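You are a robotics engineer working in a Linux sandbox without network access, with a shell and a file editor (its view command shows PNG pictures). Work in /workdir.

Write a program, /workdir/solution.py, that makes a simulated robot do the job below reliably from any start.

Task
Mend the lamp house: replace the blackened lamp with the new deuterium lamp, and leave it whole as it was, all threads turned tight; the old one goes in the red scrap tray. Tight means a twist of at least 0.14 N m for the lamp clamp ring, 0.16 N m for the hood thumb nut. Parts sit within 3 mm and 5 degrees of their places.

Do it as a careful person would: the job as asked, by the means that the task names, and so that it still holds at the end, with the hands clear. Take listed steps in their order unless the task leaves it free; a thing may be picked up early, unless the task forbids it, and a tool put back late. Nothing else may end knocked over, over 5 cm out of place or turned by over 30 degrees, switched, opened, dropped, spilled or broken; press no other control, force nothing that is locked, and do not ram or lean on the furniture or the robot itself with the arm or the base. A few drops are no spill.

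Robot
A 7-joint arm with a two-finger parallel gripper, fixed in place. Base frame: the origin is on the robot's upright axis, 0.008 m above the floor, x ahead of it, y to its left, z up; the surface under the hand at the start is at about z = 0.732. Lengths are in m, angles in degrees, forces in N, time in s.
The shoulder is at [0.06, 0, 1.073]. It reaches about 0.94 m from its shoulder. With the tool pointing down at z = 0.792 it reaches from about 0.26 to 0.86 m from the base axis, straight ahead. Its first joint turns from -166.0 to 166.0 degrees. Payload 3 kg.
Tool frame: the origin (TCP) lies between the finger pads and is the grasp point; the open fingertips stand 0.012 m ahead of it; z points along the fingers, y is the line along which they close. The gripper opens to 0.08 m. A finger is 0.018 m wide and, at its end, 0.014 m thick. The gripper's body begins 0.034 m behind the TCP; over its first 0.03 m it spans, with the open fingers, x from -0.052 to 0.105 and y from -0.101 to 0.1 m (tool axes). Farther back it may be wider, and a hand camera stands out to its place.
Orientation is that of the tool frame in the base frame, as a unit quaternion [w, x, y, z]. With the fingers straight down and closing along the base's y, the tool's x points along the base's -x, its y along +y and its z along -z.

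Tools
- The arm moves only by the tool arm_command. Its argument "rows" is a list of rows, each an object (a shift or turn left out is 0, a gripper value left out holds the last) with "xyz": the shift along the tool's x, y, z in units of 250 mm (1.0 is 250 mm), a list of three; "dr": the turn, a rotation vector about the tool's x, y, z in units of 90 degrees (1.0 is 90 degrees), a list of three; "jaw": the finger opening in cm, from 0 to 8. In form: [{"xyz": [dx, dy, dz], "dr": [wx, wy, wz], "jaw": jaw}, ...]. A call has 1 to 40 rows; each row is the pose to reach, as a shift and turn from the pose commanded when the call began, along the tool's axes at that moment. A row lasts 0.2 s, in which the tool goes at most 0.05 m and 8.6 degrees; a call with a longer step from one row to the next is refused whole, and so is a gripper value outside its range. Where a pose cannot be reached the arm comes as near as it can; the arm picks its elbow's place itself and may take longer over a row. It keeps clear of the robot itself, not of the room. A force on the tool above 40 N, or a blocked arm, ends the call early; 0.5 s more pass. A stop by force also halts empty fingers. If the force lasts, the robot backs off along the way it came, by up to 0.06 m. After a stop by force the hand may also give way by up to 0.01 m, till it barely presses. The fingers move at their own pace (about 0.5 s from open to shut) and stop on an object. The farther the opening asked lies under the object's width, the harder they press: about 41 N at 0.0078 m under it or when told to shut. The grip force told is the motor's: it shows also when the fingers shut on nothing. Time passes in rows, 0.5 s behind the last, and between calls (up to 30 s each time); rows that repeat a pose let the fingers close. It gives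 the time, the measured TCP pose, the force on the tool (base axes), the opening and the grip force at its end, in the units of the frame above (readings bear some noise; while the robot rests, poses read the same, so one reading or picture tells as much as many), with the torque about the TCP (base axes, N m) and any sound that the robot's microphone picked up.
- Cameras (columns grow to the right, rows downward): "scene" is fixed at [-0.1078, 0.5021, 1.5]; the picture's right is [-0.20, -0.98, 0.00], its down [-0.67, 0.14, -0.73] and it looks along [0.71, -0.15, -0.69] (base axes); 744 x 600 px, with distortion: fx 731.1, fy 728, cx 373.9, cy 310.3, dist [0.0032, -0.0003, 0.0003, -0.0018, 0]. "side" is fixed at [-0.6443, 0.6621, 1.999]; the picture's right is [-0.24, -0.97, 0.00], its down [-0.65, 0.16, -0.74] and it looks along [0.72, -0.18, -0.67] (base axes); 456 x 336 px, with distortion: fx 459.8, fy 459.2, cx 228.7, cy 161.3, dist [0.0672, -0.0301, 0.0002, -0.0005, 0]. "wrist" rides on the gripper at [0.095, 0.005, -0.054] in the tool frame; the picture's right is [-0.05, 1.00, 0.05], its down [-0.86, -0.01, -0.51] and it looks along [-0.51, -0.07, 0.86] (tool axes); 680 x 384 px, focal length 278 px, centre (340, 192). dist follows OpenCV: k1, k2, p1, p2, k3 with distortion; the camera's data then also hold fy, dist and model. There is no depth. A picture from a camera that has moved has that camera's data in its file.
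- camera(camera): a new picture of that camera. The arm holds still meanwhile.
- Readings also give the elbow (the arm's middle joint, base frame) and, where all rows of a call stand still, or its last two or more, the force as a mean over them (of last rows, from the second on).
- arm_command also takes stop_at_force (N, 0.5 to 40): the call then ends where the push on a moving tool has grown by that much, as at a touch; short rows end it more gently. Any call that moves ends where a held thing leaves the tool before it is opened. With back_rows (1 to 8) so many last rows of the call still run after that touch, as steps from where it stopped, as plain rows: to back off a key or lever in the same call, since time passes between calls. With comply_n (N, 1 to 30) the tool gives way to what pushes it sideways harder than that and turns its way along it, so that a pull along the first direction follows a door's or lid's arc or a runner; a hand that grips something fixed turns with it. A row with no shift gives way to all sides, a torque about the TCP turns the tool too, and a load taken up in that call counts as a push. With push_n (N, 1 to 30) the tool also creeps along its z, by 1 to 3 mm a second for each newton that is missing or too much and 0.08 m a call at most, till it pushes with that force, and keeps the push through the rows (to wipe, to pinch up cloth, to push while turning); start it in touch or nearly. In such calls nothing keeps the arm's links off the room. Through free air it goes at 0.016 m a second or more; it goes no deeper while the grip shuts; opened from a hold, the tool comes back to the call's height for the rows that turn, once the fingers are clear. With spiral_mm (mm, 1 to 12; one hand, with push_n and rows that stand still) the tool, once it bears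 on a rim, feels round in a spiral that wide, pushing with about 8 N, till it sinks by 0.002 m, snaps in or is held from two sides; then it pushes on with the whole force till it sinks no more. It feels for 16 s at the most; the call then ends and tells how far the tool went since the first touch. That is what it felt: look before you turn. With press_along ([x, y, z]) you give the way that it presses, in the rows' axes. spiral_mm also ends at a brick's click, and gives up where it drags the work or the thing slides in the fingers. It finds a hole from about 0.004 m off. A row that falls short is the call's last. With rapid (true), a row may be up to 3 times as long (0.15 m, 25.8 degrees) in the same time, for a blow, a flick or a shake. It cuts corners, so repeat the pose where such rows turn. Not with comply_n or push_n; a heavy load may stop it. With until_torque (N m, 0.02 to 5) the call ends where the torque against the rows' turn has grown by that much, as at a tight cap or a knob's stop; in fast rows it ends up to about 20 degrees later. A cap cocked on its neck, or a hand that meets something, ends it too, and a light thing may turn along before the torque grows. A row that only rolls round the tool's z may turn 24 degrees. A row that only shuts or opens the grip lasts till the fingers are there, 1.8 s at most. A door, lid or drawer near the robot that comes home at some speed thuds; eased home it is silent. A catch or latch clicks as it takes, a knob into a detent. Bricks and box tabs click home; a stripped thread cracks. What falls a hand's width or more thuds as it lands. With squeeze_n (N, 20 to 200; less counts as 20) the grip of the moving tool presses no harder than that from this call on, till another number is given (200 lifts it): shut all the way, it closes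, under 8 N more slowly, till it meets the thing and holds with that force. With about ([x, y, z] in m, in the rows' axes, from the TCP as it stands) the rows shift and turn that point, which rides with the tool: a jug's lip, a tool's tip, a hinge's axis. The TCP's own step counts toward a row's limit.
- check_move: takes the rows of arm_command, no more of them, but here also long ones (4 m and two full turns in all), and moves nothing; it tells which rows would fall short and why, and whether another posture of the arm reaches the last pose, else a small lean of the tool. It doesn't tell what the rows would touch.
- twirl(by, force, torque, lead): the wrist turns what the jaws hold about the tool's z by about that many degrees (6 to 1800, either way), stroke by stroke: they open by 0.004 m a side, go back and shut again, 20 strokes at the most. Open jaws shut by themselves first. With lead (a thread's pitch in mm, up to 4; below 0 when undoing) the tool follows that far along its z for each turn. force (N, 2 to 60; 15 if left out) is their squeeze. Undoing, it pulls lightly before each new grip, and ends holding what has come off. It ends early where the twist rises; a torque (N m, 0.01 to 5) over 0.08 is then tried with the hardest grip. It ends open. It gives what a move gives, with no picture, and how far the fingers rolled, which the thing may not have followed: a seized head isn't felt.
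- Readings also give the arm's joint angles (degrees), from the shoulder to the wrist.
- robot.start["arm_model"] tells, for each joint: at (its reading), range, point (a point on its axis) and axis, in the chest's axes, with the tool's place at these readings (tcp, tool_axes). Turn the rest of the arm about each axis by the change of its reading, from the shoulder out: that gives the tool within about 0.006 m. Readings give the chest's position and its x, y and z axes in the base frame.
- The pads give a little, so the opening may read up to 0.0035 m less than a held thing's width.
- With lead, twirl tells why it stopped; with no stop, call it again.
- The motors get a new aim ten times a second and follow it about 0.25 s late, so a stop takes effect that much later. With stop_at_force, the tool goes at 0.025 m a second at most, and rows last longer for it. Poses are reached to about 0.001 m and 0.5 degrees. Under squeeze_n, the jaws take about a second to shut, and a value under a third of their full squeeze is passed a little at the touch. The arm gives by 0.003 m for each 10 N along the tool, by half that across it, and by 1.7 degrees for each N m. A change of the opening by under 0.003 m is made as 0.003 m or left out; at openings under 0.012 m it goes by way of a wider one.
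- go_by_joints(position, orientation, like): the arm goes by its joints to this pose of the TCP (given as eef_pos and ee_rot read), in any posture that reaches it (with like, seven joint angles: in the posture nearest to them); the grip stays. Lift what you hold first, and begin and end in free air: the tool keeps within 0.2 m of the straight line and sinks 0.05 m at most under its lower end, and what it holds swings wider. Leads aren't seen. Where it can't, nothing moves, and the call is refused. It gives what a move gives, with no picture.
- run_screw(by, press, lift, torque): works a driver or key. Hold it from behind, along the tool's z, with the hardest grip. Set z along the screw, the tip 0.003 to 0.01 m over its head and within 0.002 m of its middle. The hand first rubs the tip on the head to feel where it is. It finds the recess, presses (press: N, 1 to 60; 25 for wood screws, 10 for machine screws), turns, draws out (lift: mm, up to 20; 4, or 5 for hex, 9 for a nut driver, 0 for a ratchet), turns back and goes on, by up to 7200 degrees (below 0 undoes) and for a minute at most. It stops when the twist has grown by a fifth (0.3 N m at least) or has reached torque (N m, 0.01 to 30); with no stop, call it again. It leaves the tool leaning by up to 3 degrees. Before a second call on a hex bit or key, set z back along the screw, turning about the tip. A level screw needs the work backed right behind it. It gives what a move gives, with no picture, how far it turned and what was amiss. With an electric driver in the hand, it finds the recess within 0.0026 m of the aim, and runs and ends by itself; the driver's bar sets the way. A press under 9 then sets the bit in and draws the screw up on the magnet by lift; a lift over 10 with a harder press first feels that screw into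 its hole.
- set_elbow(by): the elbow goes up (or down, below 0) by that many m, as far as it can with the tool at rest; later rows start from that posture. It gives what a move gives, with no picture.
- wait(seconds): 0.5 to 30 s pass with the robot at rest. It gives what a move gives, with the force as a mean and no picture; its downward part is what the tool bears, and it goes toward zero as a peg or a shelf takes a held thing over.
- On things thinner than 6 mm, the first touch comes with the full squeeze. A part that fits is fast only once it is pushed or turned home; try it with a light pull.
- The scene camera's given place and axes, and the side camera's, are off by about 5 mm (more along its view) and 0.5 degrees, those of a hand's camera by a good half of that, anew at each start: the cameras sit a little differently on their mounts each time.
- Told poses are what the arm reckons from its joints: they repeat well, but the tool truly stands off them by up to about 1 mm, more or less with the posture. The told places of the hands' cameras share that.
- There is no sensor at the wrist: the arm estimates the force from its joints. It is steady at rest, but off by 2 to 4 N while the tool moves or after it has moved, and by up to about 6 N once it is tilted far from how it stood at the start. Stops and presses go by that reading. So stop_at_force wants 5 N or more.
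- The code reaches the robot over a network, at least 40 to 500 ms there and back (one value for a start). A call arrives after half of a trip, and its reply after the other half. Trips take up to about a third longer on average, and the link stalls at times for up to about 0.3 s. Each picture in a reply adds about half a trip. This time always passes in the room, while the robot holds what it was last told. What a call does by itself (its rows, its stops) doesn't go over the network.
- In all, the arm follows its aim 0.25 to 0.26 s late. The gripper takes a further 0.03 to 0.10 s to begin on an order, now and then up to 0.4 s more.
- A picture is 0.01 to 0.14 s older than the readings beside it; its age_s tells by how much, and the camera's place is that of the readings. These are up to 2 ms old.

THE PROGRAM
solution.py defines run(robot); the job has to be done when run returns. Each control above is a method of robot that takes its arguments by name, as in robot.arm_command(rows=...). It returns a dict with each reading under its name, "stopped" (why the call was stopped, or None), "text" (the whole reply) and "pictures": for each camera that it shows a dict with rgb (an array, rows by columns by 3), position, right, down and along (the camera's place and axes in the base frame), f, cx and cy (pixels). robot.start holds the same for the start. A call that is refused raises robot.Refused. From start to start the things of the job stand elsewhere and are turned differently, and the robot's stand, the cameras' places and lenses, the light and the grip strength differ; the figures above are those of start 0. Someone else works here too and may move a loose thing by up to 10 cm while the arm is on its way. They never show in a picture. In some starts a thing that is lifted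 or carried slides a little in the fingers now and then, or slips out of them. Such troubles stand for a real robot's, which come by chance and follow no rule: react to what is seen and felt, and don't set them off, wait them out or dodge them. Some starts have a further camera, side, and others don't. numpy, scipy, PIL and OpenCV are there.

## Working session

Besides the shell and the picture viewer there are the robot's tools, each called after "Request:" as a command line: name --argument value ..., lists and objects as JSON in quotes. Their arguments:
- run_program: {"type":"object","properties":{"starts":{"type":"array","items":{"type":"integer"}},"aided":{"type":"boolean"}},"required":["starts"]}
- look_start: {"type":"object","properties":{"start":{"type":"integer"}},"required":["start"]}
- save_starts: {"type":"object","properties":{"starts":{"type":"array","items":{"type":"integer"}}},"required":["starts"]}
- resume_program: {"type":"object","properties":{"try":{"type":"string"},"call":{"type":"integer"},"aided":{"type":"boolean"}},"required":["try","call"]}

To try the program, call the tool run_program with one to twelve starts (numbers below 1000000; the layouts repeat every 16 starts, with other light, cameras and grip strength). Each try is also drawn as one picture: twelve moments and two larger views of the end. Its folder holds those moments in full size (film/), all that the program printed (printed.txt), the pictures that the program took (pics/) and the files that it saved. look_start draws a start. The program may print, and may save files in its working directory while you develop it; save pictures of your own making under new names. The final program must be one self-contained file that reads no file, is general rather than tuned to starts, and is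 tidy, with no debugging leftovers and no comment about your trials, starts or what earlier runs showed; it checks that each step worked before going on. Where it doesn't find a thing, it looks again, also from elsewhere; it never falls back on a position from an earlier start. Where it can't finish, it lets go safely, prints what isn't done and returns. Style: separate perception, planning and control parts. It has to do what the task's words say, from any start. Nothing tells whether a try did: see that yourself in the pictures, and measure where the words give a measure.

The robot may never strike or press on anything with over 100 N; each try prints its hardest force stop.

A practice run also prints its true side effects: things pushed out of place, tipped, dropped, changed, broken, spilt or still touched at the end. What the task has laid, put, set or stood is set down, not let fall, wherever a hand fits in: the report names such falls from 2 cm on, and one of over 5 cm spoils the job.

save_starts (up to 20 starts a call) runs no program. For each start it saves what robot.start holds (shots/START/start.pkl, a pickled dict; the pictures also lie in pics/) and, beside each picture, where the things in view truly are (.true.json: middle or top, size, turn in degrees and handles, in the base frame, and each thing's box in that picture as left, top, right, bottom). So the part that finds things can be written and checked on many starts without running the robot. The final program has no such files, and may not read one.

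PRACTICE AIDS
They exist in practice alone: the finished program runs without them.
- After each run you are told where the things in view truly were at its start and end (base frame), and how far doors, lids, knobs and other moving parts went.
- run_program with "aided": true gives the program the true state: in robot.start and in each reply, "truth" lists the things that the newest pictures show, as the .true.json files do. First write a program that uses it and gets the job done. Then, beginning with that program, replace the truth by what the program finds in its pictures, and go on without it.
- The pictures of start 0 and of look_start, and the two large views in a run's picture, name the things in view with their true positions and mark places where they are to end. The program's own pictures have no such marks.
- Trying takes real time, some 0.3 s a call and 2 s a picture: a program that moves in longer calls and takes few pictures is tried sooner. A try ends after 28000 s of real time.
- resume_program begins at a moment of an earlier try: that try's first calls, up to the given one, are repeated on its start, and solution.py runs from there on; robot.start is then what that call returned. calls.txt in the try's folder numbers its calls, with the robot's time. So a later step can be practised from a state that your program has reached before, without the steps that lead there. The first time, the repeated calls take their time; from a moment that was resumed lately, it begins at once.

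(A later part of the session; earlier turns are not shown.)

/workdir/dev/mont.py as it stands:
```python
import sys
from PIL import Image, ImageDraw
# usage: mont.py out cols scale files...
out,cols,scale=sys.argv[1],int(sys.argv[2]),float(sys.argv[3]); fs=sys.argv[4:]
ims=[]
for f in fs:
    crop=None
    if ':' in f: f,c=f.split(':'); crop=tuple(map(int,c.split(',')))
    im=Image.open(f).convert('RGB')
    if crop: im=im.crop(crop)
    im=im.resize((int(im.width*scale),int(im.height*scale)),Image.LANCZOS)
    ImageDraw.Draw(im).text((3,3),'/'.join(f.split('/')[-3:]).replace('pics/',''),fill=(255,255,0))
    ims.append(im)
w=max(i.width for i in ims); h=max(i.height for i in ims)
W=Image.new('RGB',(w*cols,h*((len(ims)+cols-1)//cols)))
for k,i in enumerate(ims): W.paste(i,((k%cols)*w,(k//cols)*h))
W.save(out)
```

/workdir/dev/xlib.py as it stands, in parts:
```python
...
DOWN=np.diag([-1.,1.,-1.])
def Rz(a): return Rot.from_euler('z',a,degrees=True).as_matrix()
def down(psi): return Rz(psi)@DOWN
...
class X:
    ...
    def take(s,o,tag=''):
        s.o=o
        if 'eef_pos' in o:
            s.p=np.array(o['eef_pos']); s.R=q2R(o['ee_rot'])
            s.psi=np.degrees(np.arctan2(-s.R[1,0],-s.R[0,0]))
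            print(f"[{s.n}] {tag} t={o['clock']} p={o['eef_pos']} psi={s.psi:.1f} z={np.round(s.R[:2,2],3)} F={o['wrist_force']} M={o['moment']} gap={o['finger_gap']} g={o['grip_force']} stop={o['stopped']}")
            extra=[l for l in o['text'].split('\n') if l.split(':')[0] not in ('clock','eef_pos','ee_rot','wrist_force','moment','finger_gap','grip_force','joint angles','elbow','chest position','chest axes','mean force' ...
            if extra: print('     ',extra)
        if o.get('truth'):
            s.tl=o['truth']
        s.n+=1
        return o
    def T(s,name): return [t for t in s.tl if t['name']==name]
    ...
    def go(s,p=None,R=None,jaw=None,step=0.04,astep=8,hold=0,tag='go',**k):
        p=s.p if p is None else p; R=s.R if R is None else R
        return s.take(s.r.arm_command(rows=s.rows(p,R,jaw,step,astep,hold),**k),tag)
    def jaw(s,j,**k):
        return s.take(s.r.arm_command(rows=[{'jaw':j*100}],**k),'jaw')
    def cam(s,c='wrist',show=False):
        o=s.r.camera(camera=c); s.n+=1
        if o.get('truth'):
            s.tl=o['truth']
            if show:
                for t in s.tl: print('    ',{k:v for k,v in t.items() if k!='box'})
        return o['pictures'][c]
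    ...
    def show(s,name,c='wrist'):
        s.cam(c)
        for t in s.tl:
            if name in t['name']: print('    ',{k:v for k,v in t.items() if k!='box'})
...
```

```bash
cd /workdir; sed -e 's/ stop=None//; s/z=\[[^]]*\] //' runs/005_start0/printed.txt | grep -v "'name'" | cut -c1-150 | sed -n '4,20p;36,46p;52,64p'; ls runs/005_start0/pics/*.png | xargs -n1 basename | xargs; cd runs/005_start0/pics;  python3 /workdir/dev/mont.py /tmp/a.png 2 1 $(ls *wrist.png | tail -5 | sed 2d)
```

```text
[3] stroke t=8.7 p=[0.5228, 0.4331, 0.8588] psi=-104.5 F=[-3.7, -0.6, -5.8] M=[-0.01, -0.07, -0.01] gap=0.0228 g=19.6
        dz 0.0012 tot 0.0012 [-11.0, 56.4, 63.8, 104.1, -59.0, 60.7, -178.8]
[4] stroke t=17.1 p=[0.5231, 0.4332, 0.8595] psi=-104.7 F=[-3.6, 2.2, -5.7] M=[0.08, -0.1, 0.04] gap=0.0235 g=18.9
        dz 0.0007 tot 0.0019 [-11.0, 56.1, 63.7, 104.2, -58.8, 60.3, -178.8]
[5] stroke t=25.4 p=[0.5233, 0.4348, 0.8606] psi=-104.3 F=[-1.3, 5.6, -6.5] M=[0.03, -0.13, 0.11] gap=0.0228 g=19.4
        dz 0.0011 tot 0.003 [-11.2, 56.5, 64.1, 104.0, -59.2, 60.6, -178.9]
[6] stroke t=33.7 p=[0.523, 0.4331, 0.8619] psi=-104.8 F=[-2.7, 1.0, -6.5] M=[0.01, -0.04, -0.05] gap=0.0235 g=18.5
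        dz 0.0013 tot 0.0043 [-11.8, 56.9, 64.9, 104.2, -59.8, 61.2, -178.2]
[7] stroke t=42.0 p=[0.5233, 0.4353, 0.8623] psi=-104.5 F=[-1.5, 4.6, -7.4] M=[0.06, -0.14, 0.0] gap=0.0228 g=19.5
        dz 0.0004 tot 0.0047 [-11.2, 56.4, 64.2, 104.0, -59.1, 60.8, -178.6]
[8] stroke t=50.7 p=[0.5233, 0.4332, 0.8654] psi=-104.6 F=[-3.5, 0.3, -2.7] M=[0.04, -0.12, 0.02] gap=0.0235 g=18.4
        dz 0.0031 tot 0.0078 [-12.0, 57.0, 65.4, 104.0, -59.7, 61.9, -178.5]
[10] go t=52.7 p=[0.5243, 0.4328, 0.895] psi=-104.8 F=[1.0, -0.1, -2.1] M=[0.01, 0.06, 0.07] gap=0.0235 g=19.1
[11] roll 168 t=55.3 p=[0.5242, 0.4339, 0.8955] psi=87.4 F=[-2.0, 0.0, -1.6] M=[0.04, -0.22, 0.06] gap=0.0235 g=18.7
       q [3.2, 36.3, 44.3, 106.5, -32.4, 50.4, -24.1]
[12] go t=57.8 p=[0.4628, 0.2961, 0.9002] psi=45.7 F=[-0.2, 0.5, -0.8] M=[0.05, -0.09, 0.01] gap=0.0235 g=18.8
[13] go t=59.8 p=[0.4644, 0.2985, 0.7563] psi=46.2 F=[-0.1, -0.2, -0.4] M=[-0.02, -0.04, 0.02] gap=0.0235 g=19.0
        dz 0.0009 tot 0.0051 [-19.7, 60.4, 66.2, 100.2, -62.0, 64.6, -178.9]
[24] stroke t=115.8 p=[0.5994, 0.3622, 0.8626] psi=-113.6 F=[0.6, 0.2, -3.9] M=[0.02, -0.06, 0.0] gap=0.0238 g=18.7
        dz 0.001 tot 0.0061 [-19.7, 60.7, 66.5, 100.0, -62.3, 64.9, -178.7]
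[25] stroke t=124.1 p=[0.5995, 0.3618, 0.8652] psi=-113.5 F=[-0.1, 0.5, -1.2] M=[0.05, -0.05, 0.04] gap=0.0228 g=19.8
        dz 0.0026 tot 0.0087 [-19.9, 60.8, 66.9, 99.9, -62.0, 65.3, -179.0]
[27] go t=126.0 p=[0.5993, 0.3618, 0.895] psi=-113.6 F=[0.0, 0.7, -1.0] M=[-0.1, -0.02, 0.09] gap=0.0228 g=20.0
[28] roll 168 t=128.4 p=[0.5989, 0.3619, 0.8948] psi=79.0 F=[-0.2, 1.4, -1.1] M=[-0.11, -0.16, 0.13] gap=0.0228 g=19.8
       q [-8.3, 41.3, 48.6, 102.3, -37.7, 54.1, -22.5]
[29] go t=130.6 p=[0.5062, 0.2564, 0.9006] psi=45.2 F=[-0.1, 0.7, -0.5] M=[-0.11, -0.15, 0.01] gap=0.0228 g=20.1
[30] go t=132.6 p=[0.5063, 0.2564, 0.7568] psi=46.3 F=[-0.8, -0.4, -0.4] M=[0.11, -0.11, 0.03] gap=0.0228 g=19.5
[31] go t=134.9 p=[0.5064, 0.2559, 0.747] psi=46.3 F=[-0.3, -0.6, 0.4] M=[-0.08, -0.11, 0.12] gap=0.0228 g=19.6 stop=stopped in row 7: the force on th
[37] jaw t=146.9 p=[0.562, 0.3978, 0.8557] psi=135.9 F=[-0.8, -0.7, -0.4] M=[-0.05, -0.19, 0.19] gap=0.0173 g=41.0
[39] go t=149.2 p=[0.5608, 0.3979, 0.8695] psi=135.7 F=[-0.5, 0.5, -3.5] M=[-0.04, 0.01, 0.01] gap=0.0173 g=40.9
[41] go t=155.1 p=[0.5611, 0.3983, 0.9706] psi=135.7 F=[-0.5, 0.2, -3.4] M=[-0.08, -0.14, 0.06] gap=0.0175 g=40.9
[44] go t=158.9 p=[0.6075, 0.1722, 0.969] psi=135.7 F=[-1.1, 0.4, -3.7] M=[-0.1, -0.18, 0.11] gap=0.0175 g=41.2
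[45] go t=160.8 p=[0.6072, 0.1733, 0.84] psi=135.7 F=[-0.4, 0.4, -2.3] M=[-0.02, -0.14, 0.14] gap=0.0175 g=40.5
[46] go t=163.3 p=[0.608, 0.1723, 0.8307] psi=135.7 F=[-0.4, 0.6, -2.9] M=[-0.03, -0.12, 0.1] gap=0.0175 g=40.9 stop=stopped in row 7: the force on th
      ["stopped in row 7: the force on the tool changed by as much as was asked; the commanded pose now lies on the row's line, as far along as the to
[47] jaw t=164.7 p=[0.6081, 0.1723, 0.8309] psi=135.7 F=[-0.4, 0.2, -0.4] M=[0.02, -0.14, 0.07] gap=0.0504 g=0.0
[48] go t=166.3 p=[0.6064, 0.1725, 0.9303] psi=135.7 F=[0.4, 0.5, -1.4] M=[-0.07, -0.04, 0.03] gap=0.0504 g=0.1
[49] go t=168.5 p=[0.5611, 0.3983, 0.9293] psi=136.0 F=[0.0, -1.0, -0.9] M=[0.13, -0.12, 0.08] gap=0.0799 g=0.1
[51] go t=172.6 p=[0.5607, 0.3978, 0.8698] psi=46.1 F=[0.1, 0.4, -0.5] M=[0.01, -0.02, 0.15] gap=0.0799 g=0.1
000_scene.png 000_side.png 000_wrist.png 015_wrist.png 041_wrist.png 052_wrist.png 056_wrist.png 058_wrist.png 061_wrist.png 062_scene.png 070_wrist.png 072_wrist.png 073_scene.png
```

View /tmp/a.png

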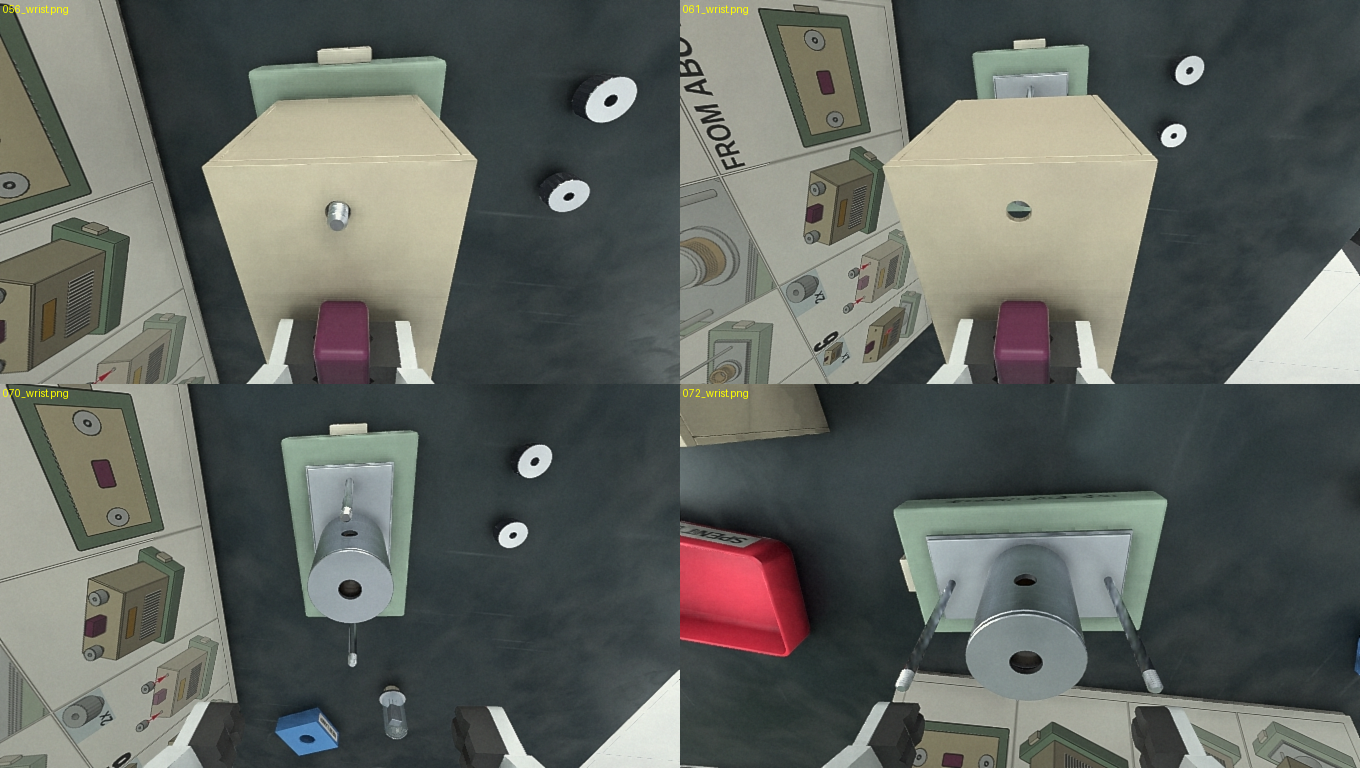

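```bash
cd /workdir && cat > dev/hand.py <<'EOF'
import pickle,numpy as np,cv2
from scipy.spatial.transform import Rotation as Rot
def proj(c,P):
    M=np.array([c['right'],c['down'],c['along']]); X=(np.atleast_2d(P)-c['position'])@M.T
    K=np.array([[c['f'],0,c['cx']],[0,c.get('fy',c['f']),c['cy']],[0,0,1.]])
    return cv2.projectPoints(X,np.zeros(3),np.zeros(3),K,np.array(c.get('dist',np.zeros(5)),float))[0][:,0]
outs=[]
for s in (13,10):
    d=pickle.load(open(f'shots/{s}/start.pkl','rb')); c=d['pictures']['scene']; q=d['ee_rot']; R=Rot.from_quat(q[1:]+q[:1]).as_matrix(); p=np.array(d['eef_pos'])
    S=3; u=proj(c,p+R@[0.02,0,-0.04])[0].astype(int); x0,y0=max(0,u[0]-130),max(0,u[1]-110)
    im=cv2.resize(c['rgb'][y0:y0+220,x0:x0+260,::-1],None,fx=S,fy=S,interpolation=cv2.INTER_CUBIC)
    def line(a,b,col):
        uv=(proj(c,[p+R@a,p+R@b])-[x0,y0]+.5)*S; cv2.line(im,tuple(uv[0].astype(int)),tuple(uv[1].astype(int)),col,1)
    for z,col in ((-0.034,(0,0,255)),(-0.05,(0,255,0)),(-0.064,(255,0,0))):
        line([-0.052,-0.02,z],[-0.052,0.02,z],col); line([-0.052,-0.02,z],[-0.03,-0.02,z],col)
        line([-0.02,-0.1,z],[0.02,-0.1,z],col)
    line([-0.009,-0.05,0.012],[0.009,-0.05,0.012],(0,255,255))
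    outs.append(im)
cv2.imwrite('/tmp/a.png',np.hstack(outs))
EOF
python3 dev/hand.py
```

```text
(no output)
```

View /tmp/a.png

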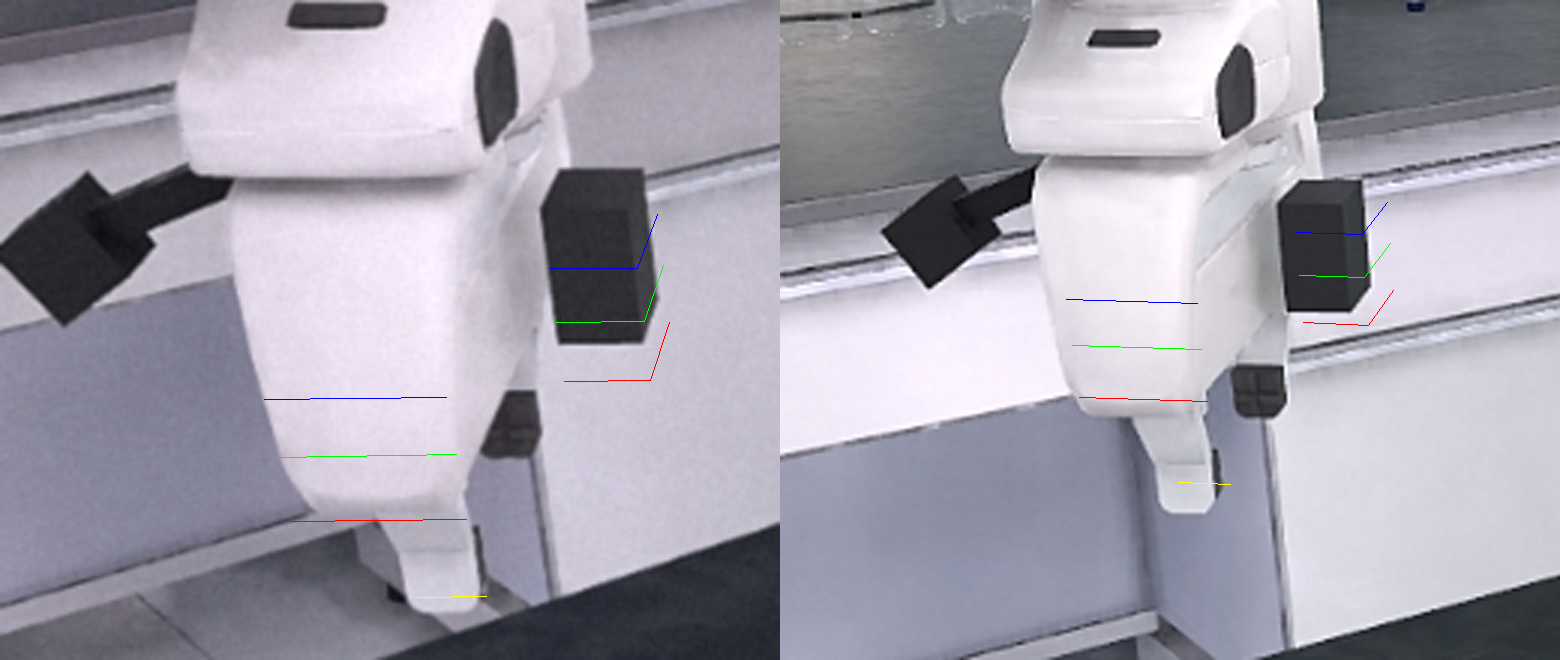

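```bash
cd /workdir && python3 - <<'EOF'
s=open('dev/xlib.py').read()
s=s.replace("stop={o['stopped']}","stop={(o['stopped'] or '')[:45]}").replace("if extra: print","extra=[e for e in extra if not e.startswith('stopped')]\n            if extra: print")
open('dev/xlib.py','w').write(s)
EOF
cat > dev/e4.py <<'EOF'
def run(robot):
    x=X(robot)
    c=np.array([0.561,0.398,0]); yaw=-43.5
    psi=yaw+180; u=Rz(yaw)[:,0]; v=Rz(yaw)[:,1]; zt=0.732; Z=np.array([0,0,1.])
    st=np.array([0.5992,0.362,0]); R=down(psi)
    def at(tx,ty,z): return st-R[:,0]*tx-R[:,1]*ty+Z*z
    x.go(at(-0.04,0,0.88),R,jaw=0.05)
    x.go(at(-0.04,0,0.815),R,stop_at_force=5)
    x.go(at(-0.04,0,0.792),R,stop_at_force=5,step=0.001,tag='BOX DOWN')
    if x.o['stopped']:
        for sg in (1,-1):
            x.go(at(-0.04,0,0.82),R); x.go(at(-0.04,sg*0.035,0.82),R); x.go(at(-0.04,sg*0.035,0.795),R,stop_at_force=5)
            x.go(at(-0.04,0,0.795),R,stop_at_force=5,step=0.001,tag='BOX SIDE'); print('stud in tool',R.T@(st-x.p))
            x.go(at(-0.04,sg*0.035,0.80),R); x.go(at(-0.04,sg*0.035,0.82),R)
    x.go(at(-0.04,-0.045,0.82),R); x.go(at(-0.04,-0.045,0.795),R,stop_at_force=5)
    x.go(at(-0.012,-0.045,0.795),R,stop_at_force=5,step=0.001,tag='HAND SIDE'); print('stud in tool',R.T@(st-x.p))
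    x.go(at(-0.04,-0.045,0.80),R); x.go(at(-0.04,-0.045,0.88),R,jaw=0.075)
    x.go(c+Z*0.88,R); x.go(c+Z*0.825,R,stop_at_force=6); x.jaw(0,squeeze_n=20); x.cam()
    x.go(c+Z*0.84,R,stop_at_force=15); x.go(c+Z*0.93,R); x.show('shield')
    p=c-v*0.14-u*0.09
    x.go(p+Z*0.93,R); x.go(p+Z*0.802,R); x.go(p+Z*0.785,R,stop_at_force=5,step=0.002); x.jaw(0.075); x.go(p+Z*0.88,R)
    x.go(c+Z*0.87,R); x.cam(); x.go(c+Z*0.87,down(yaw+90)); x.cam()
    Rt=down(yaw+90)@Rot.from_euler('y',-30,degrees=True).as_matrix()
    x.go(c+Z*0.87-v*0.02,Rt); x.cam(show=True)
    x.go(c+Z*0.88,R)
EOF
cat dev/xlib.py dev/e4.py > solution.py; tail -3 runs/005_start0/calls.txt
```

```text
51 172.6 s arm_command
52 173.2 s camera
53 173.9 s camera
```

Request:
resume_program --try "005_start0" --call 51 --aided true

```text
start 0: the program ran to its end; ended at 254 s after 39 calls; force stops 0; side effects: none; picture: runs/006_start0/film.png
truly, at the start (base frame, m): new deuterium lamp middle [0.363, 0.523, 0.763], turned -155.0 degrees; lamp hood middle [0.561, 0.398, 0.81], turned -44.0 degrees; hood thumb nut middle [0.523, 0.434, 0.851], turned 19.0 degrees; hood thumb nut middle [0.599, 0.362, 0.85], turned 131.0 degrees; red scrap tray top [0.753, 0.228, 0.736], turned -58.0 degrees
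truly, at the end (base frame, m): new deuterium lamp middle [0.363, 0.523, 0.763], turned -155.0 degrees; heat shield middle [0.4, 0.358, 0.767], turned -44.0 degrees; lamp hood middle [0.608, 0.173, 0.784], turned -44.0 degrees; lamp clamp ring middle [0.561, 0.398, 0.782], turned -44.0 degrees; hood thumb nut middle [0.464, 0.298, 0.74], turned -144.0 degrees; hood thumb nut middle [0.506, 0.256, 0.74], turned -98.0 degrees; blackened lamp middle [0.561, 0.398, 0.798], turned -44.0 degrees; red scrap tray top [0.753, 0.228, 0.736], turned -58.0 degrees; lamp house base middle [0.564, 0.396, 0.789], turned -44.0 degrees; leaflet middle [0.679, 0.636, 0.875], turned -52.0 degrees; red scrap tray middle [0.753, 0.228, 0.747], turned -58.0 degrees; lamp holder middle [0.388, 0.668, 0.743], turned -20.0 degrees
-0.1, -0.6] M=[0.02, -0.14, 0.09] gap=0.0554 g=20.6 stop=stopped in row 6: the force on the tool chang
[31] jaw t=239.0 p=[0.3995, 0.3585, 0.7944] psi=136.4 z=[ 0.    -0.004] F=[-0.3, 0.0, -0.6] M=[-0.03, -0.19, 0.08] gap=0.0754 g=0.0 stop=
[32] go t=240.8 p=[0.3987, 0.3576, 0.8797] psi=136.4 z=[0.003 0.003] F=[0.3, 0.4, -0.6] M=[0.11, -0.14, 0.01] gap=0.0754 g=0.1 stop=
[33] go t=242.8 p=[0.5618, 0.3987, 0.8697] psi=136.5 z=[-0.001  0.003] F=[0.6, 0.4, -2.2] M=[-0.02, -0.08, 0.11] gap=0.0754 g=0.1 stop=
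[35] go t=246.9 p=[0.5604, 0.3981, 0.8703] psi=46.7 z=[-0.002 -0.001] F=[0.3, 1.5, -2.0] M=[-0.1, -0.06, 0.1] gap=0.0754 g=0.1 stop=
[37] go t=249.5 p=[0.5476, 0.3836, 0.8704] psi=46.2 z=[0.346 0.364] F=[0.9, 0.1, -1.3] M=[0.01, 0.1, 0.21] gap=0.0754 g=0.1 stop=
     {'name': 'new deuterium lamp', 'centre': [0.363, 0.523, 0.763], 'size': [0.034, 0.034, 0.063], 'yaw': -155.0, 'tilt': 0, 'foot_top_z': [0.732, 0.795]}
     {'name': 'lamp hood', 'centre': [0.608, 0.173, 0.784], 'size': [0.136, 0.074, 0.105], 'yaw': -44.0, 'tilt': 0, 'foot_top_z': [0.732, 0.837]}
     {'name': 'lamp clamp ring', 'centre': [0.561, 0.398, 0.782], 'size': [0.046, 0.046, 0.018], 'yaw': -44.0, 'tilt': 0, 'foot_top_z': [0.773, 0.791]}
     {'name': 'hood thumb nut', 'centre': [0.464, 0.298, 0.74], 'size': [0.024, 0.023, 0.017], 'yaw': -144.0, 'tilt': 0, 'foot_top_z': [0.732, 0.748]}
     {'name': 'hood thumb nut', 'centre': [0.506, 0.256, 0.74], 'size': [0.024, 0.023, 0.017], 'yaw': -98.0, 'tilt': 0, 'foot_top_z': [0.732, 0.748]}
     {'name': 'blackened lamp', 'centre': [0.561, 0.398, 0.798], 'size': [0.034, 0.034, 0.063], 'yaw': -44.0, 'tilt': 0, 'foot_top_z': [0.767, 0.83]}
     {'name': 'red scrap tray', 'top': [0.753, 0.228, 0.736], 'size': [0.12, 0.09], 'yaw': -58.0}
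     {'name': 'lamp house base', 'centre': [0.564, 0.396, 0.789], 'size': [0.174, 0.101, 0.115], 'yaw': -44.0, 'tilt': 0, 'foot_top_z': [0.732, 0.847]}
     {'name': 'leaflet', 'centre': [0.679, 0.636, 0.875], 'size': [0.454, 0.208, 0.287], 'yaw': -52.0, 'tilt': 0, 'foot_top_z': [0.732, 1.019]}
     {'name': 'red scrap tray', 'centre': [0.753, 0.228, 0.747], 'size': [0.13, 0.1, 0.03], 'yaw': -58.0, 'tilt': 0, 'foot_top_z': [0.732, 0.761]}
     {'name': 'lamp holder', 'centre': [0.388, 0.668, 0.743], 'size': [0.068, 0.068, 0.023], 'yaw': -20.0, 'tilt': 0, 'foot_top_z': [0.732, 0.755]}
[39] go t=253.6 p=[0.5608, 0.398, 0.8799] psi=136.8 z=[-0.002  0.001] F=[0.0, 0.9, -0.8] M=[0.0, -0.05, 0.04] gap=0.0754 g=0.1 stop=
```

```bash
cd /workdir; sed -e 's/ stop=None//; s/z=\[[^]]*\] //; s/M=\[[^]]*\] //' runs/006_start0/printed.txt | grep -v "'name'" | cut -c1-130 | head -34; cd runs/006_start0/pics;  python3 /workdir/dev/mont.py /tmp/a.png 2 1.6 $(ls *wrist.png | tail -4 | sed 's/$/:140,60,540,384/')
```

```text
[0] start t=172.6 p=[0.5609, 0.3978, 0.8698] psi=46.1 F=[0.1, 0.4, -0.5] gap=0.0799 g=0.0 stop=
[1] go t=176.2 p=[0.6283, 0.3348, 0.8797] psi=137.0 F=[-0.9, 0.7, -0.6] gap=0.0499 g=0.1 stop=
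[2] go t=179.8 p=[0.628, 0.3348, 0.8157] psi=136.3 F=[-1.2, -0.2, -1.5] gap=0.0499 g=0.1 stop=
[3] BOX DOWN t=184.3 p=[0.6286, 0.334, 0.802] psi=136.3 F=[-0.7, -0.2, 0.1] gap=0.0499 g=0.0 stop=stopped in row 17: the force on 
[4] go t=185.6 p=[0.6272, 0.3349, 0.8196] psi=136.5 F=[-0.4, 0.5, -1.2] gap=0.0499 g=0.1 stop=
[5] go t=186.9 p=[0.653, 0.3597, 0.8206] psi=136.3 F=[-0.7, -1.2, -1.3] gap=0.0499 g=0.1 stop=
[6] go t=189.1 p=[0.6518, 0.3602, 0.7942] psi=136.8 F=[-0.7, -0.5, -1.3] gap=0.0499 g=0.0 stop=
[7] BOX SIDE t=194.0 p=[0.6412, 0.3479, 0.7951] psi=136.8 F=[-0.4, 0.9, -0.9] gap=0.0499 g=0.1 stop=stopped in row 19: the force o
stud in tool [-0.04017152  0.01868311  0.7951    ]
[8] go t=195.1 p=[0.6522, 0.3593, 0.7998] psi=136.3 F=[-0.3, -0.1, -1.5] gap=0.0499 g=0.1 stop=
[9] go t=196.3 p=[0.653, 0.3603, 0.8205] psi=136.3 F=[-0.8, 0.3, -2.4] gap=0.0499 g=0.1 stop=
[10] go t=197.5 p=[0.6273, 0.3347, 0.82] psi=136.3 F=[-0.1, 1.2, -0.7] gap=0.0499 g=0.2 stop=
[11] go t=198.7 p=[0.6045, 0.3085, 0.8196] psi=136.8 F=[0.7, 0.4, -1.1] gap=0.0499 g=0.1 stop=
[12] go t=200.8 p=[0.6045, 0.3095, 0.7946] psi=136.5 F=[0.2, 0.1, -0.6] gap=0.0499 g=0.1 stop=
[13] BOX SIDE t=205.4 p=[0.615, 0.3208, 0.796] psi=136.5 F=[-1.9, -1.8, -0.5] gap=0.0499 g=0.0 stop=stopped in row 18: the force o
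stud in tool [-0.03982112 -0.01900942  0.796     ]
[14] go t=206.7 p=[0.6045, 0.3088, 0.7991] psi=136.3 F=[0.4, -0.2, -0.9] gap=0.0499 g=0.1 stop=
[15] go t=207.9 p=[0.6041, 0.3088, 0.8201] psi=136.4 F=[-0.8, 0.4, -1.3] gap=0.0499 g=0.0 stop=
[16] go t=209.2 p=[0.5971, 0.3022, 0.8196] psi=136.9 F=[-0.2, 0.3, -1.2] gap=0.0499 g=0.0 stop=
[17] go t=211.2 p=[0.5972, 0.3019, 0.7955] psi=136.3 F=[-0.5, 0.9, -0.3] gap=0.0499 g=0.1 stop=
[18] HAND SIDE t=216.8 p=[0.5836, 0.3149, 0.795] psi=136.0 F=[0.1, 0.0, -0.6] gap=0.0499 g=0.1 stop=stopped in row 22: the force o
stud in tool [-0.02110566 -0.04490346  0.795     ]
[19] go t=218.0 p=[0.5969, 0.3018, 0.8009] psi=136.9 F=[-1.6, 0.2, -1.0] gap=0.0499 g=0.1 stop=
[20] go t=219.4 p=[0.5977, 0.3015, 0.8794] psi=136.4 F=[-0.4, 1.4, -1.8] gap=0.0749 g=0.1 stop=
[21] go t=221.0 p=[0.5607, 0.3982, 0.8801] psi=136.7 F=[-0.1, -0.1, -1.8] gap=0.0749 g=0.0 stop=
[22] go t=224.2 p=[0.5606, 0.3987, 0.8255] psi=136.8 F=[0.3, 1.0, -1.1] gap=0.0749 g=0.0 stop=
[23] jaw t=226.2 p=[0.5607, 0.3984, 0.8253] psi=136.4 F=[0.1, 1.1, -1.5] gap=0.0552 g=20.4 stop=
[25] go t=228.7 p=[0.5607, 0.3985, 0.8398] psi=136.5 F=[0.0, 0.2, -3.1] gap=0.0552 g=20.3 stop=
[26] go t=230.2 p=[0.5611, 0.397, 0.9308] psi=136.4 F=[-0.1, 0.1, -1.8] gap=0.0554 g=20.6 stop=
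[28] go t=233.0 p=[0.3997, 0.3582, 0.9295] psi=136.4 F=[-0.1, 0.5, -0.8] gap=0.0554 g=20.9 stop=
[29] go t=235.1 p=[0.3999, 0.3581, 0.802] psi=136.9 F=[0.1, 0.5, -1.3] gap=0.0554 g=20.5 stop=
[30] go t=237.4 p=[0.3995, 0.3586, 0.7944] psi=136.4 F=[-0.5, -0.1, -0.6] gap=0.0554 g=20.6 stop=stopped in row 6: the force on th
[31] jaw t=239.0 p=[0.3995, 0.3585, 0.7944] psi=136.4 F=[-0.3, 0.0, -0.6] gap=0.0754 g=0.0 stop=
[32] go t=240.8 p=[0.3987, 0.3576, 0.8797] psi=136.4 F=[0.3, 0.4, -0.6] gap=0.0754 g=0.1 stop=
```

View /tmp/a.png

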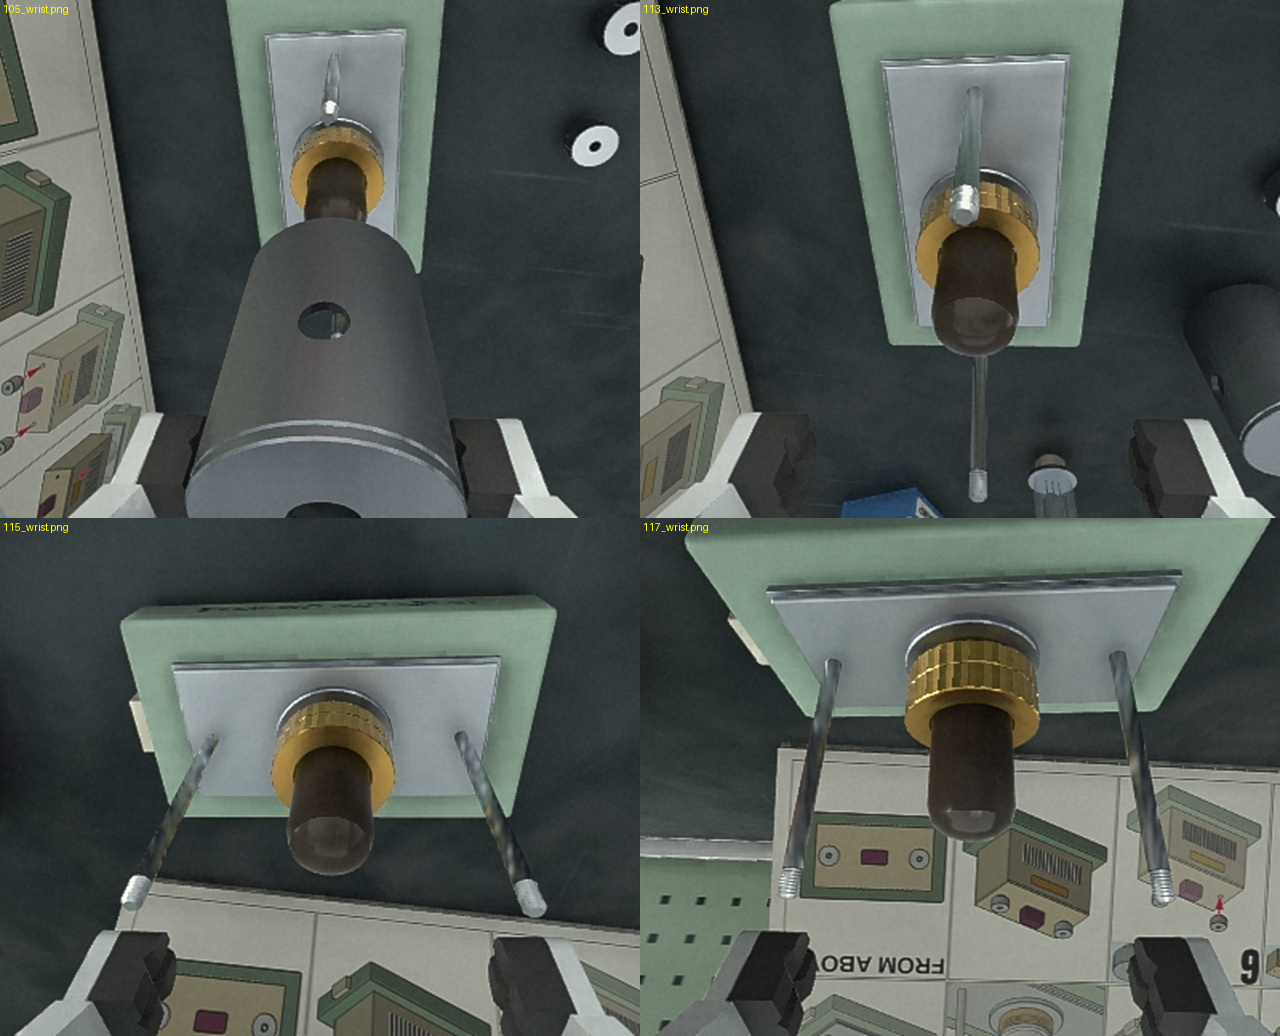

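```bash
cd /workdir && cat >> dev/xlib.py <<'EOF'
    def strokes(s,A,n,gap,first_open,z0=0,zend=0,**k):
        rows=[]; a0=0
        def row(a,z,j=None):
            r={'dr':[0,0,a/90],'xyz':[0,0,z/0.25]}
            if j is not None: r['jaw']=j*100
            rows.append(r)
        if first_open:
            a0=-A; row(0,z0)
        for i in range(n):
            if i or first_open:
                row(a0+A,z0,gap); row(a0+A/2,z0); row(a0,z0)
            row(a0,z0,0); row(a0+A/2,z0); row(a0+A,z0); row(a0+A,z0)
        if zend: row(a0+A,z0+zend)
        zp=s.p[2]
        s.take(s.r.arm_command(rows=rows,**k),'strokes'); return s.p[2]-zp
EOF
cat > dev/e5.py <<'EOF'
def run(robot):
    x=X(robot)
    c=np.array([0.561,0.398,0]); yaw=-43.5
    u=Rz(yaw)[:,0]; v=Rz(yaw)[:,1]; zt=0.732; Z=np.array([0,0,1.])
    R=down(yaw+119)
    x.go(c+Z*0.85,R,jaw=0.056); x.go(c+Z*0.82,R); x.go(c+Z*0.7975,R,stop_at_force=5,step=0.002); x.cam()
    for i in range(12):
        dz=x.strokes(-36,5,0.052,i>0,z0=0.003 if i else 0,zend=-0.003,squeeze_n=200)
        if i<2: x.show('ring')
        if dz>0.0015: break
    else: return
    x.show('ring')
    x.go(x.p+Z*0.06,stop_at_force=8); x.cam()
    R=down(yaw+180); p=c-v*0.20+u*0.0
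    x.go(c+Z*0.89,R); x.go(p+Z*0.89,R); x.go(p+Z*0.76,R); x.go(p+Z*0.745,R,stop_at_force=5,step=0.002); x.jaw(0.06); x.go(p+Z*0.82,R); x.cam(); x.go(p+Z*0.88,R)
    x.go(c+Z*0.87,down(yaw+135)); x.cam(); R=x.R
    x.go(c+Z*0.812,R,jaw=0.045,stop_at_force=6); x.jaw(0,squeeze_n=20); x.cam()
    x.go(c+Z*0.83,R,step=0.002,stop_at_force=30); x.go(c+Z*0.91,R); x.show('black')
    p=np.array([0.753,0.228,0]); R=down(30)
    x.go(p+Z*0.91,R); x.go(p+Z*0.79,R); x.go(p+Z*0.775,R,stop_at_force=5,step=0.002); x.jaw(0.05); x.go(p+Z*0.88,R); x.show('black')
    x.go(c+Z*0.88,down(yaw+135)); x.go(c+Z*0.83,down(yaw+135)); x.cam()
    x.go(c+Z*0.88,down(yaw+135))
EOF
cat dev/xlib.py dev/e5.py > solution.py; tail -2 runs/006_start0/calls.txt
```

```text
89 250.0 s camera
90 253.6 s arm_command
```

Request:
resume_program --try "006_start0" --call 90 --aided true

```text
start 0: the program ran to its end; ended at 396 s after 42 calls; force stops 0; side effects: lh lamp old was dropped, not set down; picture: runs/007_start0/film.png
truly, at the start (base frame, m): new deuterium lamp middle [0.363, 0.523, 0.763], turned -155.0 degrees; lamp hood middle [0.561, 0.398, 0.81], turned -44.0 degrees; hood thumb nut middle [0.523, 0.434, 0.851], turned 19.0 degrees; hood thumb nut middle [0.599, 0.362, 0.85], turned 131.0 degrees; red scrap tray top [0.753, 0.228, 0.736], turned -58.0 degrees
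truly, at the end (base frame, m): new deuterium lamp middle [0.363, 0.523, 0.763], turned -155.0 degrees; heat shield middle [0.4, 0.358, 0.767], turned -44.0 degrees; lamp hood middle [0.608, 0.173, 0.784], turned -44.0 degrees; lamp clamp ring middle [0.424, 0.253, 0.741], turned 151.0 degrees; hood thumb nut middle [0.464, 0.298, 0.74], turned -144.0 degrees; hood thumb nut middle [0.506, 0.256, 0.74], turned -98.0 degrees; blackened lamp middle [0.388, 0.474, 0.747], turned -66.0 degrees; red scrap tray top [0.753, 0.228, 0.736], turned -58.0 degrees; lamp house base middle [0.564, 0.395, 0.789], turned -44.0 degrees; leaflet middle [0.679, 0.636, 0.875], turned -52.0 degrees; red scrap tray middle [0.753, 0.228, 0.747], turned -58.0 degrees; lamp holder middle [0.388, 0.668, 0.743], turned -20.0 degrees
he tool chang
[21] jaw t=360.8 p=[0.4238, 0.2536, 0.7513] psi=136.6 z=[0.004 0.   ] F=[-0.8, -0.2, -1.2] M=[-0.04, -0.22, 0.07] gap=0.06 g=0.1 stop=
[22] go t=362.4 p=[0.4229, 0.2526, 0.8202] psi=136.6 z=[-0.004  0.001] F=[-1.2, 0.3, -1.6] M=[0.0, -0.14, 0.06] gap=0.06 g=0.0 stop=
[24] go t=364.6 p=[0.4234, 0.2526, 0.8798] psi=136.7 z=[-0.003  0.003] F=[0.3, 0.6, -1.9] M=[-0.05, -0.05, 0.05] gap=0.06 g=0.0 stop=
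[25] go t=366.9 p=[0.5612, 0.398, 0.87] psi=91.3 z=[ 0.004 -0.004] F=[0.0, -0.4, -1.6] M=[-0.02, -0.07, 0.03] gap=0.06 g=0.1 stop=
[27] go t=370.9 p=[0.5612, 0.3979, 0.8123] psi=91.5 z=[ 0.004 -0.004] F=[-1.1, 1.2, -0.5] M=[-0.07, -0.23, 0.07] gap=0.0449 g=0.1 stop=
[28] jaw t=373.1 p=[0.5612, 0.3979, 0.8122] psi=91.3 z=[ 0.006 -0.003] F=[-0.7, 1.3, -0.5] M=[-0.06, -0.18, 0.1] gap=0.0271 g=20.5 stop=
[30] go t=376.7 p=[0.5614, 0.3981, 0.8303] psi=91.3 z=[ 0.006 -0.003] F=[-0.3, 0.1, -2.2] M=[0.05, -0.13, -0.01] gap=0.0271 g=20.4 stop=
[31] go t=378.4 p=[0.5608, 0.3983, 0.9099] psi=91.3 z=[ 0.001 -0.007] F=[-0.7, -0.6, -1.8] M=[0.03, -0.08, 0.0] gap=0.0122 g=0.1 stop=stopped in row 2: the held thing left the too
     {'name': 'blackened lamp', 'centre': [0.398, 0.45, 0.747], 'size': [0.034, 0.034, 0.063], 'yaw': -72.0, 'tilt': 95, 'foot_top_z': [0.723, 0.772]}
[33] go t=381.7 p=[0.7529, 0.2281, 0.9099] psi=30.0 z=[-0.004  0.001] F=[-0.6, 0.0, -0.5] M=[0.09, -0.16, -0.05] gap=0.0 g=32.5 stop=
[34] go t=383.6 p=[0.7535, 0.2283, 0.79] psi=30.1 z=[ 0.001 -0.004] F=[0.5, 0.6, -1.1] M=[-0.11, -0.03, 0.1] gap=0.0 g=31.6 stop=
[35] go t=386.2 p=[0.753, 0.2273, 0.7754] psi=29.8 z=[0.004 0.001] F=[-0.8, 0.4, 0.1] M=[0.0, -0.19, 0.09] gap=0.0 g=31.8 stop=
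[36] jaw t=387.6 p=[0.7529, 0.2276, 0.775] psi=29.8 z=[0.004 0.001] F=[-0.8, 0.6, 0.2] M=[0.0, -0.15, 0.11] gap=0.0504 g=0.0 stop=
[37] go t=389.1 p=[0.7529, 0.2279, 0.8796] psi=29.9 z=[0.001 0.002] F=[-1.3, 0.4, -1.6] M=[0.01, -0.16, 0.06] gap=0.0504 g=0.1 stop=
     {'name': 'blackened lamp', 'centre': [0.388, 0.474, 0.747], 'size': [0.034, 0.034, 0.063], 'yaw': -66.0, 'tilt': 95, 'foot_top_z': [0.721, 0.773]}
[39] go t=392.5 p=[0.5607, 0.3975, 0.8811] psi=91.8 z=[ 0.    -0.003] F=[-0.5, -0.9, -0.8] M=[0.08, -0.18, 0.1] gap=0.0504 g=0.1 stop=
[40] go t=393.9 p=[0.5608, 0.3978, 0.8296] psi=91.6 z=[-0.001 -0.001] F=[-0.3, -0.4, -1.4] M=[0.09, -0.1, 0.05] gap=0.0504 g=0.0 stop=
[42] go t=396.0 p=[0.5608, 0.3977, 0.8806] psi=91.3 z=[-0.003  0.003] F=[-0.7, 0.3, -2.2] M=[0.04, -0.2, 0.12] gap=0.0504 g=0.0 stop=
```

```bash
cd /workdir; sed -e 's/ stop=None//; s/z=\[[^]]*\] //' runs/007_start0/printed.txt | cut -c1-190 | sed -n '4,24p'; grep -A2 "^\[31\]" runs/007_start0/printed.txt | cut -c1-300; grep "^      \[" runs/007_start0/printed.txt; cd runs/007_start0/pics; ls *wrist.png | xargs;  python3 /workdir/dev/mont.py /tmp/a.png 3 1.2 $(ls *wrist.png | tail -9 | sed '1d;2d;8d' | sed 's/$/:140,60,540,384/')
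```

```text
[3] go t=260.9 p=[0.5614, 0.3977, 0.7968] psi=75.7 F=[0.1, 0.4, -1.1] M=[0.03, -0.11, 0.07] gap=0.0564 g=0.1 stop=
[5] strokes t=272.7 p=[0.561, 0.3981, 0.7968] psi=111.6 F=[0.5, -0.1, -8.6] M=[0.22, -0.08, 0.06] gap=0.0451 g=41.3 stop=
     {'name': 'lamp clamp ring', 'centre': [0.561, 0.398, 0.783], 'size': [0.046, 0.046, 0.018], 'yaw': 138.0, 'tilt': 0, 'foot_top_z': [0.774, 0.792]}
[7] strokes t=285.8 p=[0.5611, 0.398, 0.7966] psi=111.8 F=[1.1, 1.6, -8.7] M=[0.06, -0.07, -0.04] gap=0.0451 g=40.9 stop=
     {'name': 'lamp clamp ring', 'centre': [0.561, 0.398, 0.784], 'size': [0.046, 0.046, 0.018], 'yaw': -40.0, 'tilt': 0, 'foot_top_z': [0.774, 0.793]}
[9] strokes t=297.8 p=[0.5611, 0.3981, 0.7972] psi=111.8 F=[0.0, 0.8, -6.8] M=[0.1, -0.19, 0.11] gap=0.0451 g=40.5 stop=
[10] strokes t=310.1 p=[0.5611, 0.3976, 0.7971] psi=111.5 F=[1.5, 0.7, -6.5] M=[0.06, -0.13, 0.08] gap=0.0451 g=41.0 stop=
[11] strokes t=322.3 p=[0.5611, 0.3978, 0.7968] psi=111.5 F=[1.4, 0.0, -8.2] M=[0.15, -0.1, 0.08] gap=0.0451 g=41.2 stop=
[12] strokes t=333.8 p=[0.5611, 0.3978, 0.797] psi=111.5 F=[0.7, 1.6, -6.7] M=[-0.04, -0.12, 0.01] gap=0.0451 g=41.4 stop=
[13] strokes t=346.3 p=[0.5612, 0.3979, 0.7993] psi=111.6 F=[0.3, 1.5, -3.3] M=[-0.16, 0.01, 0.02] gap=0.0451 g=40.8 stop=
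     {'name': 'lamp clamp ring', 'centre': [0.561, 0.398, 0.79], 'size': [0.046, 0.046, 0.018], 'yaw': 139.0, 'tilt': 0, 'foot_top_z': [0.78, 0.799]}
[15] go t=350.6 p=[0.5604, 0.3978, 0.8598] psi=111.6 F=[-0.8, 0.8, -2.9] M=[-0.13, -0.12, -0.02] gap=0.0451 g=41.2 stop=
[17] go t=353.1 p=[0.5617, 0.398, 0.8902] psi=136.1 F=[-0.6, -0.1, -2.8] M=[0.0, -0.12, 0.03] gap=0.0449 g=39.3 stop=
[18] go t=355.4 p=[0.4238, 0.252, 0.8892] psi=136.6 F=[-0.1, 1.6, -2.6] M=[-0.08, -0.02, 0.06] gap=0.0439 g=35.8 stop=
[19] go t=357.1 p=[0.4238, 0.2535, 0.7605] psi=136.6 F=[0.0, 0.1, -2.9] M=[0.0, -0.11, 0.07] gap=0.0439 g=36.4 stop=
[20] go t=359.5 p=[0.4239, 0.2535, 0.7513] psi=136.6 F=[-0.3, -0.3, -0.5] M=[-0.06, -0.03, 0.02] gap=0.0439 g=36.1 stop=stopped in row 7: the force on the tool chang
[21] jaw t=360.8 p=[0.4238, 0.2536, 0.7513] psi=136.6 F=[-0.8, -0.2, -1.2] M=[-0.04, -0.22, 0.07] gap=0.06 g=0.1 stop=
[22] go t=362.4 p=[0.4229, 0.2526, 0.8202] psi=136.6 F=[-1.2, 0.3, -1.6] M=[0.0, -0.14, 0.06] gap=0.06 g=0.0 stop=
[24] go t=364.6 p=[0.4234, 0.2526, 0.8798] psi=136.7 F=[0.3, 0.6, -1.9] M=[-0.05, -0.05, 0.05] gap=0.06 g=0.0 stop=
[25] go t=366.9 p=[0.5612, 0.398, 0.87] psi=91.3 F=[0.0, -0.4, -1.6] M=[-0.02, -0.07, 0.03] gap=0.06 g=0.1 stop=
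[27] go t=370.9 p=[0.5612, 0.3979, 0.8123] psi=91.5 F=[-1.1, 1.2, -0.5] M=[-0.07, -0.23, 0.07] gap=0.0449 g=0.1 stop=
[31] go t=378.4 p=[0.5608, 0.3983, 0.9099] psi=91.3 z=[ 0.001 -0.007] F=[-0.7, -0.6, -1.8] M=[0.03, -0.08, 0.0] gap=0.0122 g=0.1 stop=stopped in row 2: the held thing left the too
     {'name': 'blackened lamp', 'centre': [0.398, 0.45, 0.747], 'size': [0.034, 0.034, 0.063], 'yaw': -72.0, 'tilt': 95, 'foot_top_z': [0.723, 0.772]}
[33] go t=381.7 p=[0.7529, 0.2281, 0.9099] psi=30.0 z=[-0.004  0.001] F=[-0.6, 0.0, -0.5] M=[0.09, -0.16, -0.05] gap=0.0 g=32.5 stop=
124_wrist.png 127_wrist.png 129_wrist.png 138_wrist.png 140_wrist.png 147_wrist.png 151_wrist.png 154_wrist.png 157_wrist.png 164_wrist.png 167_wrist.png
```

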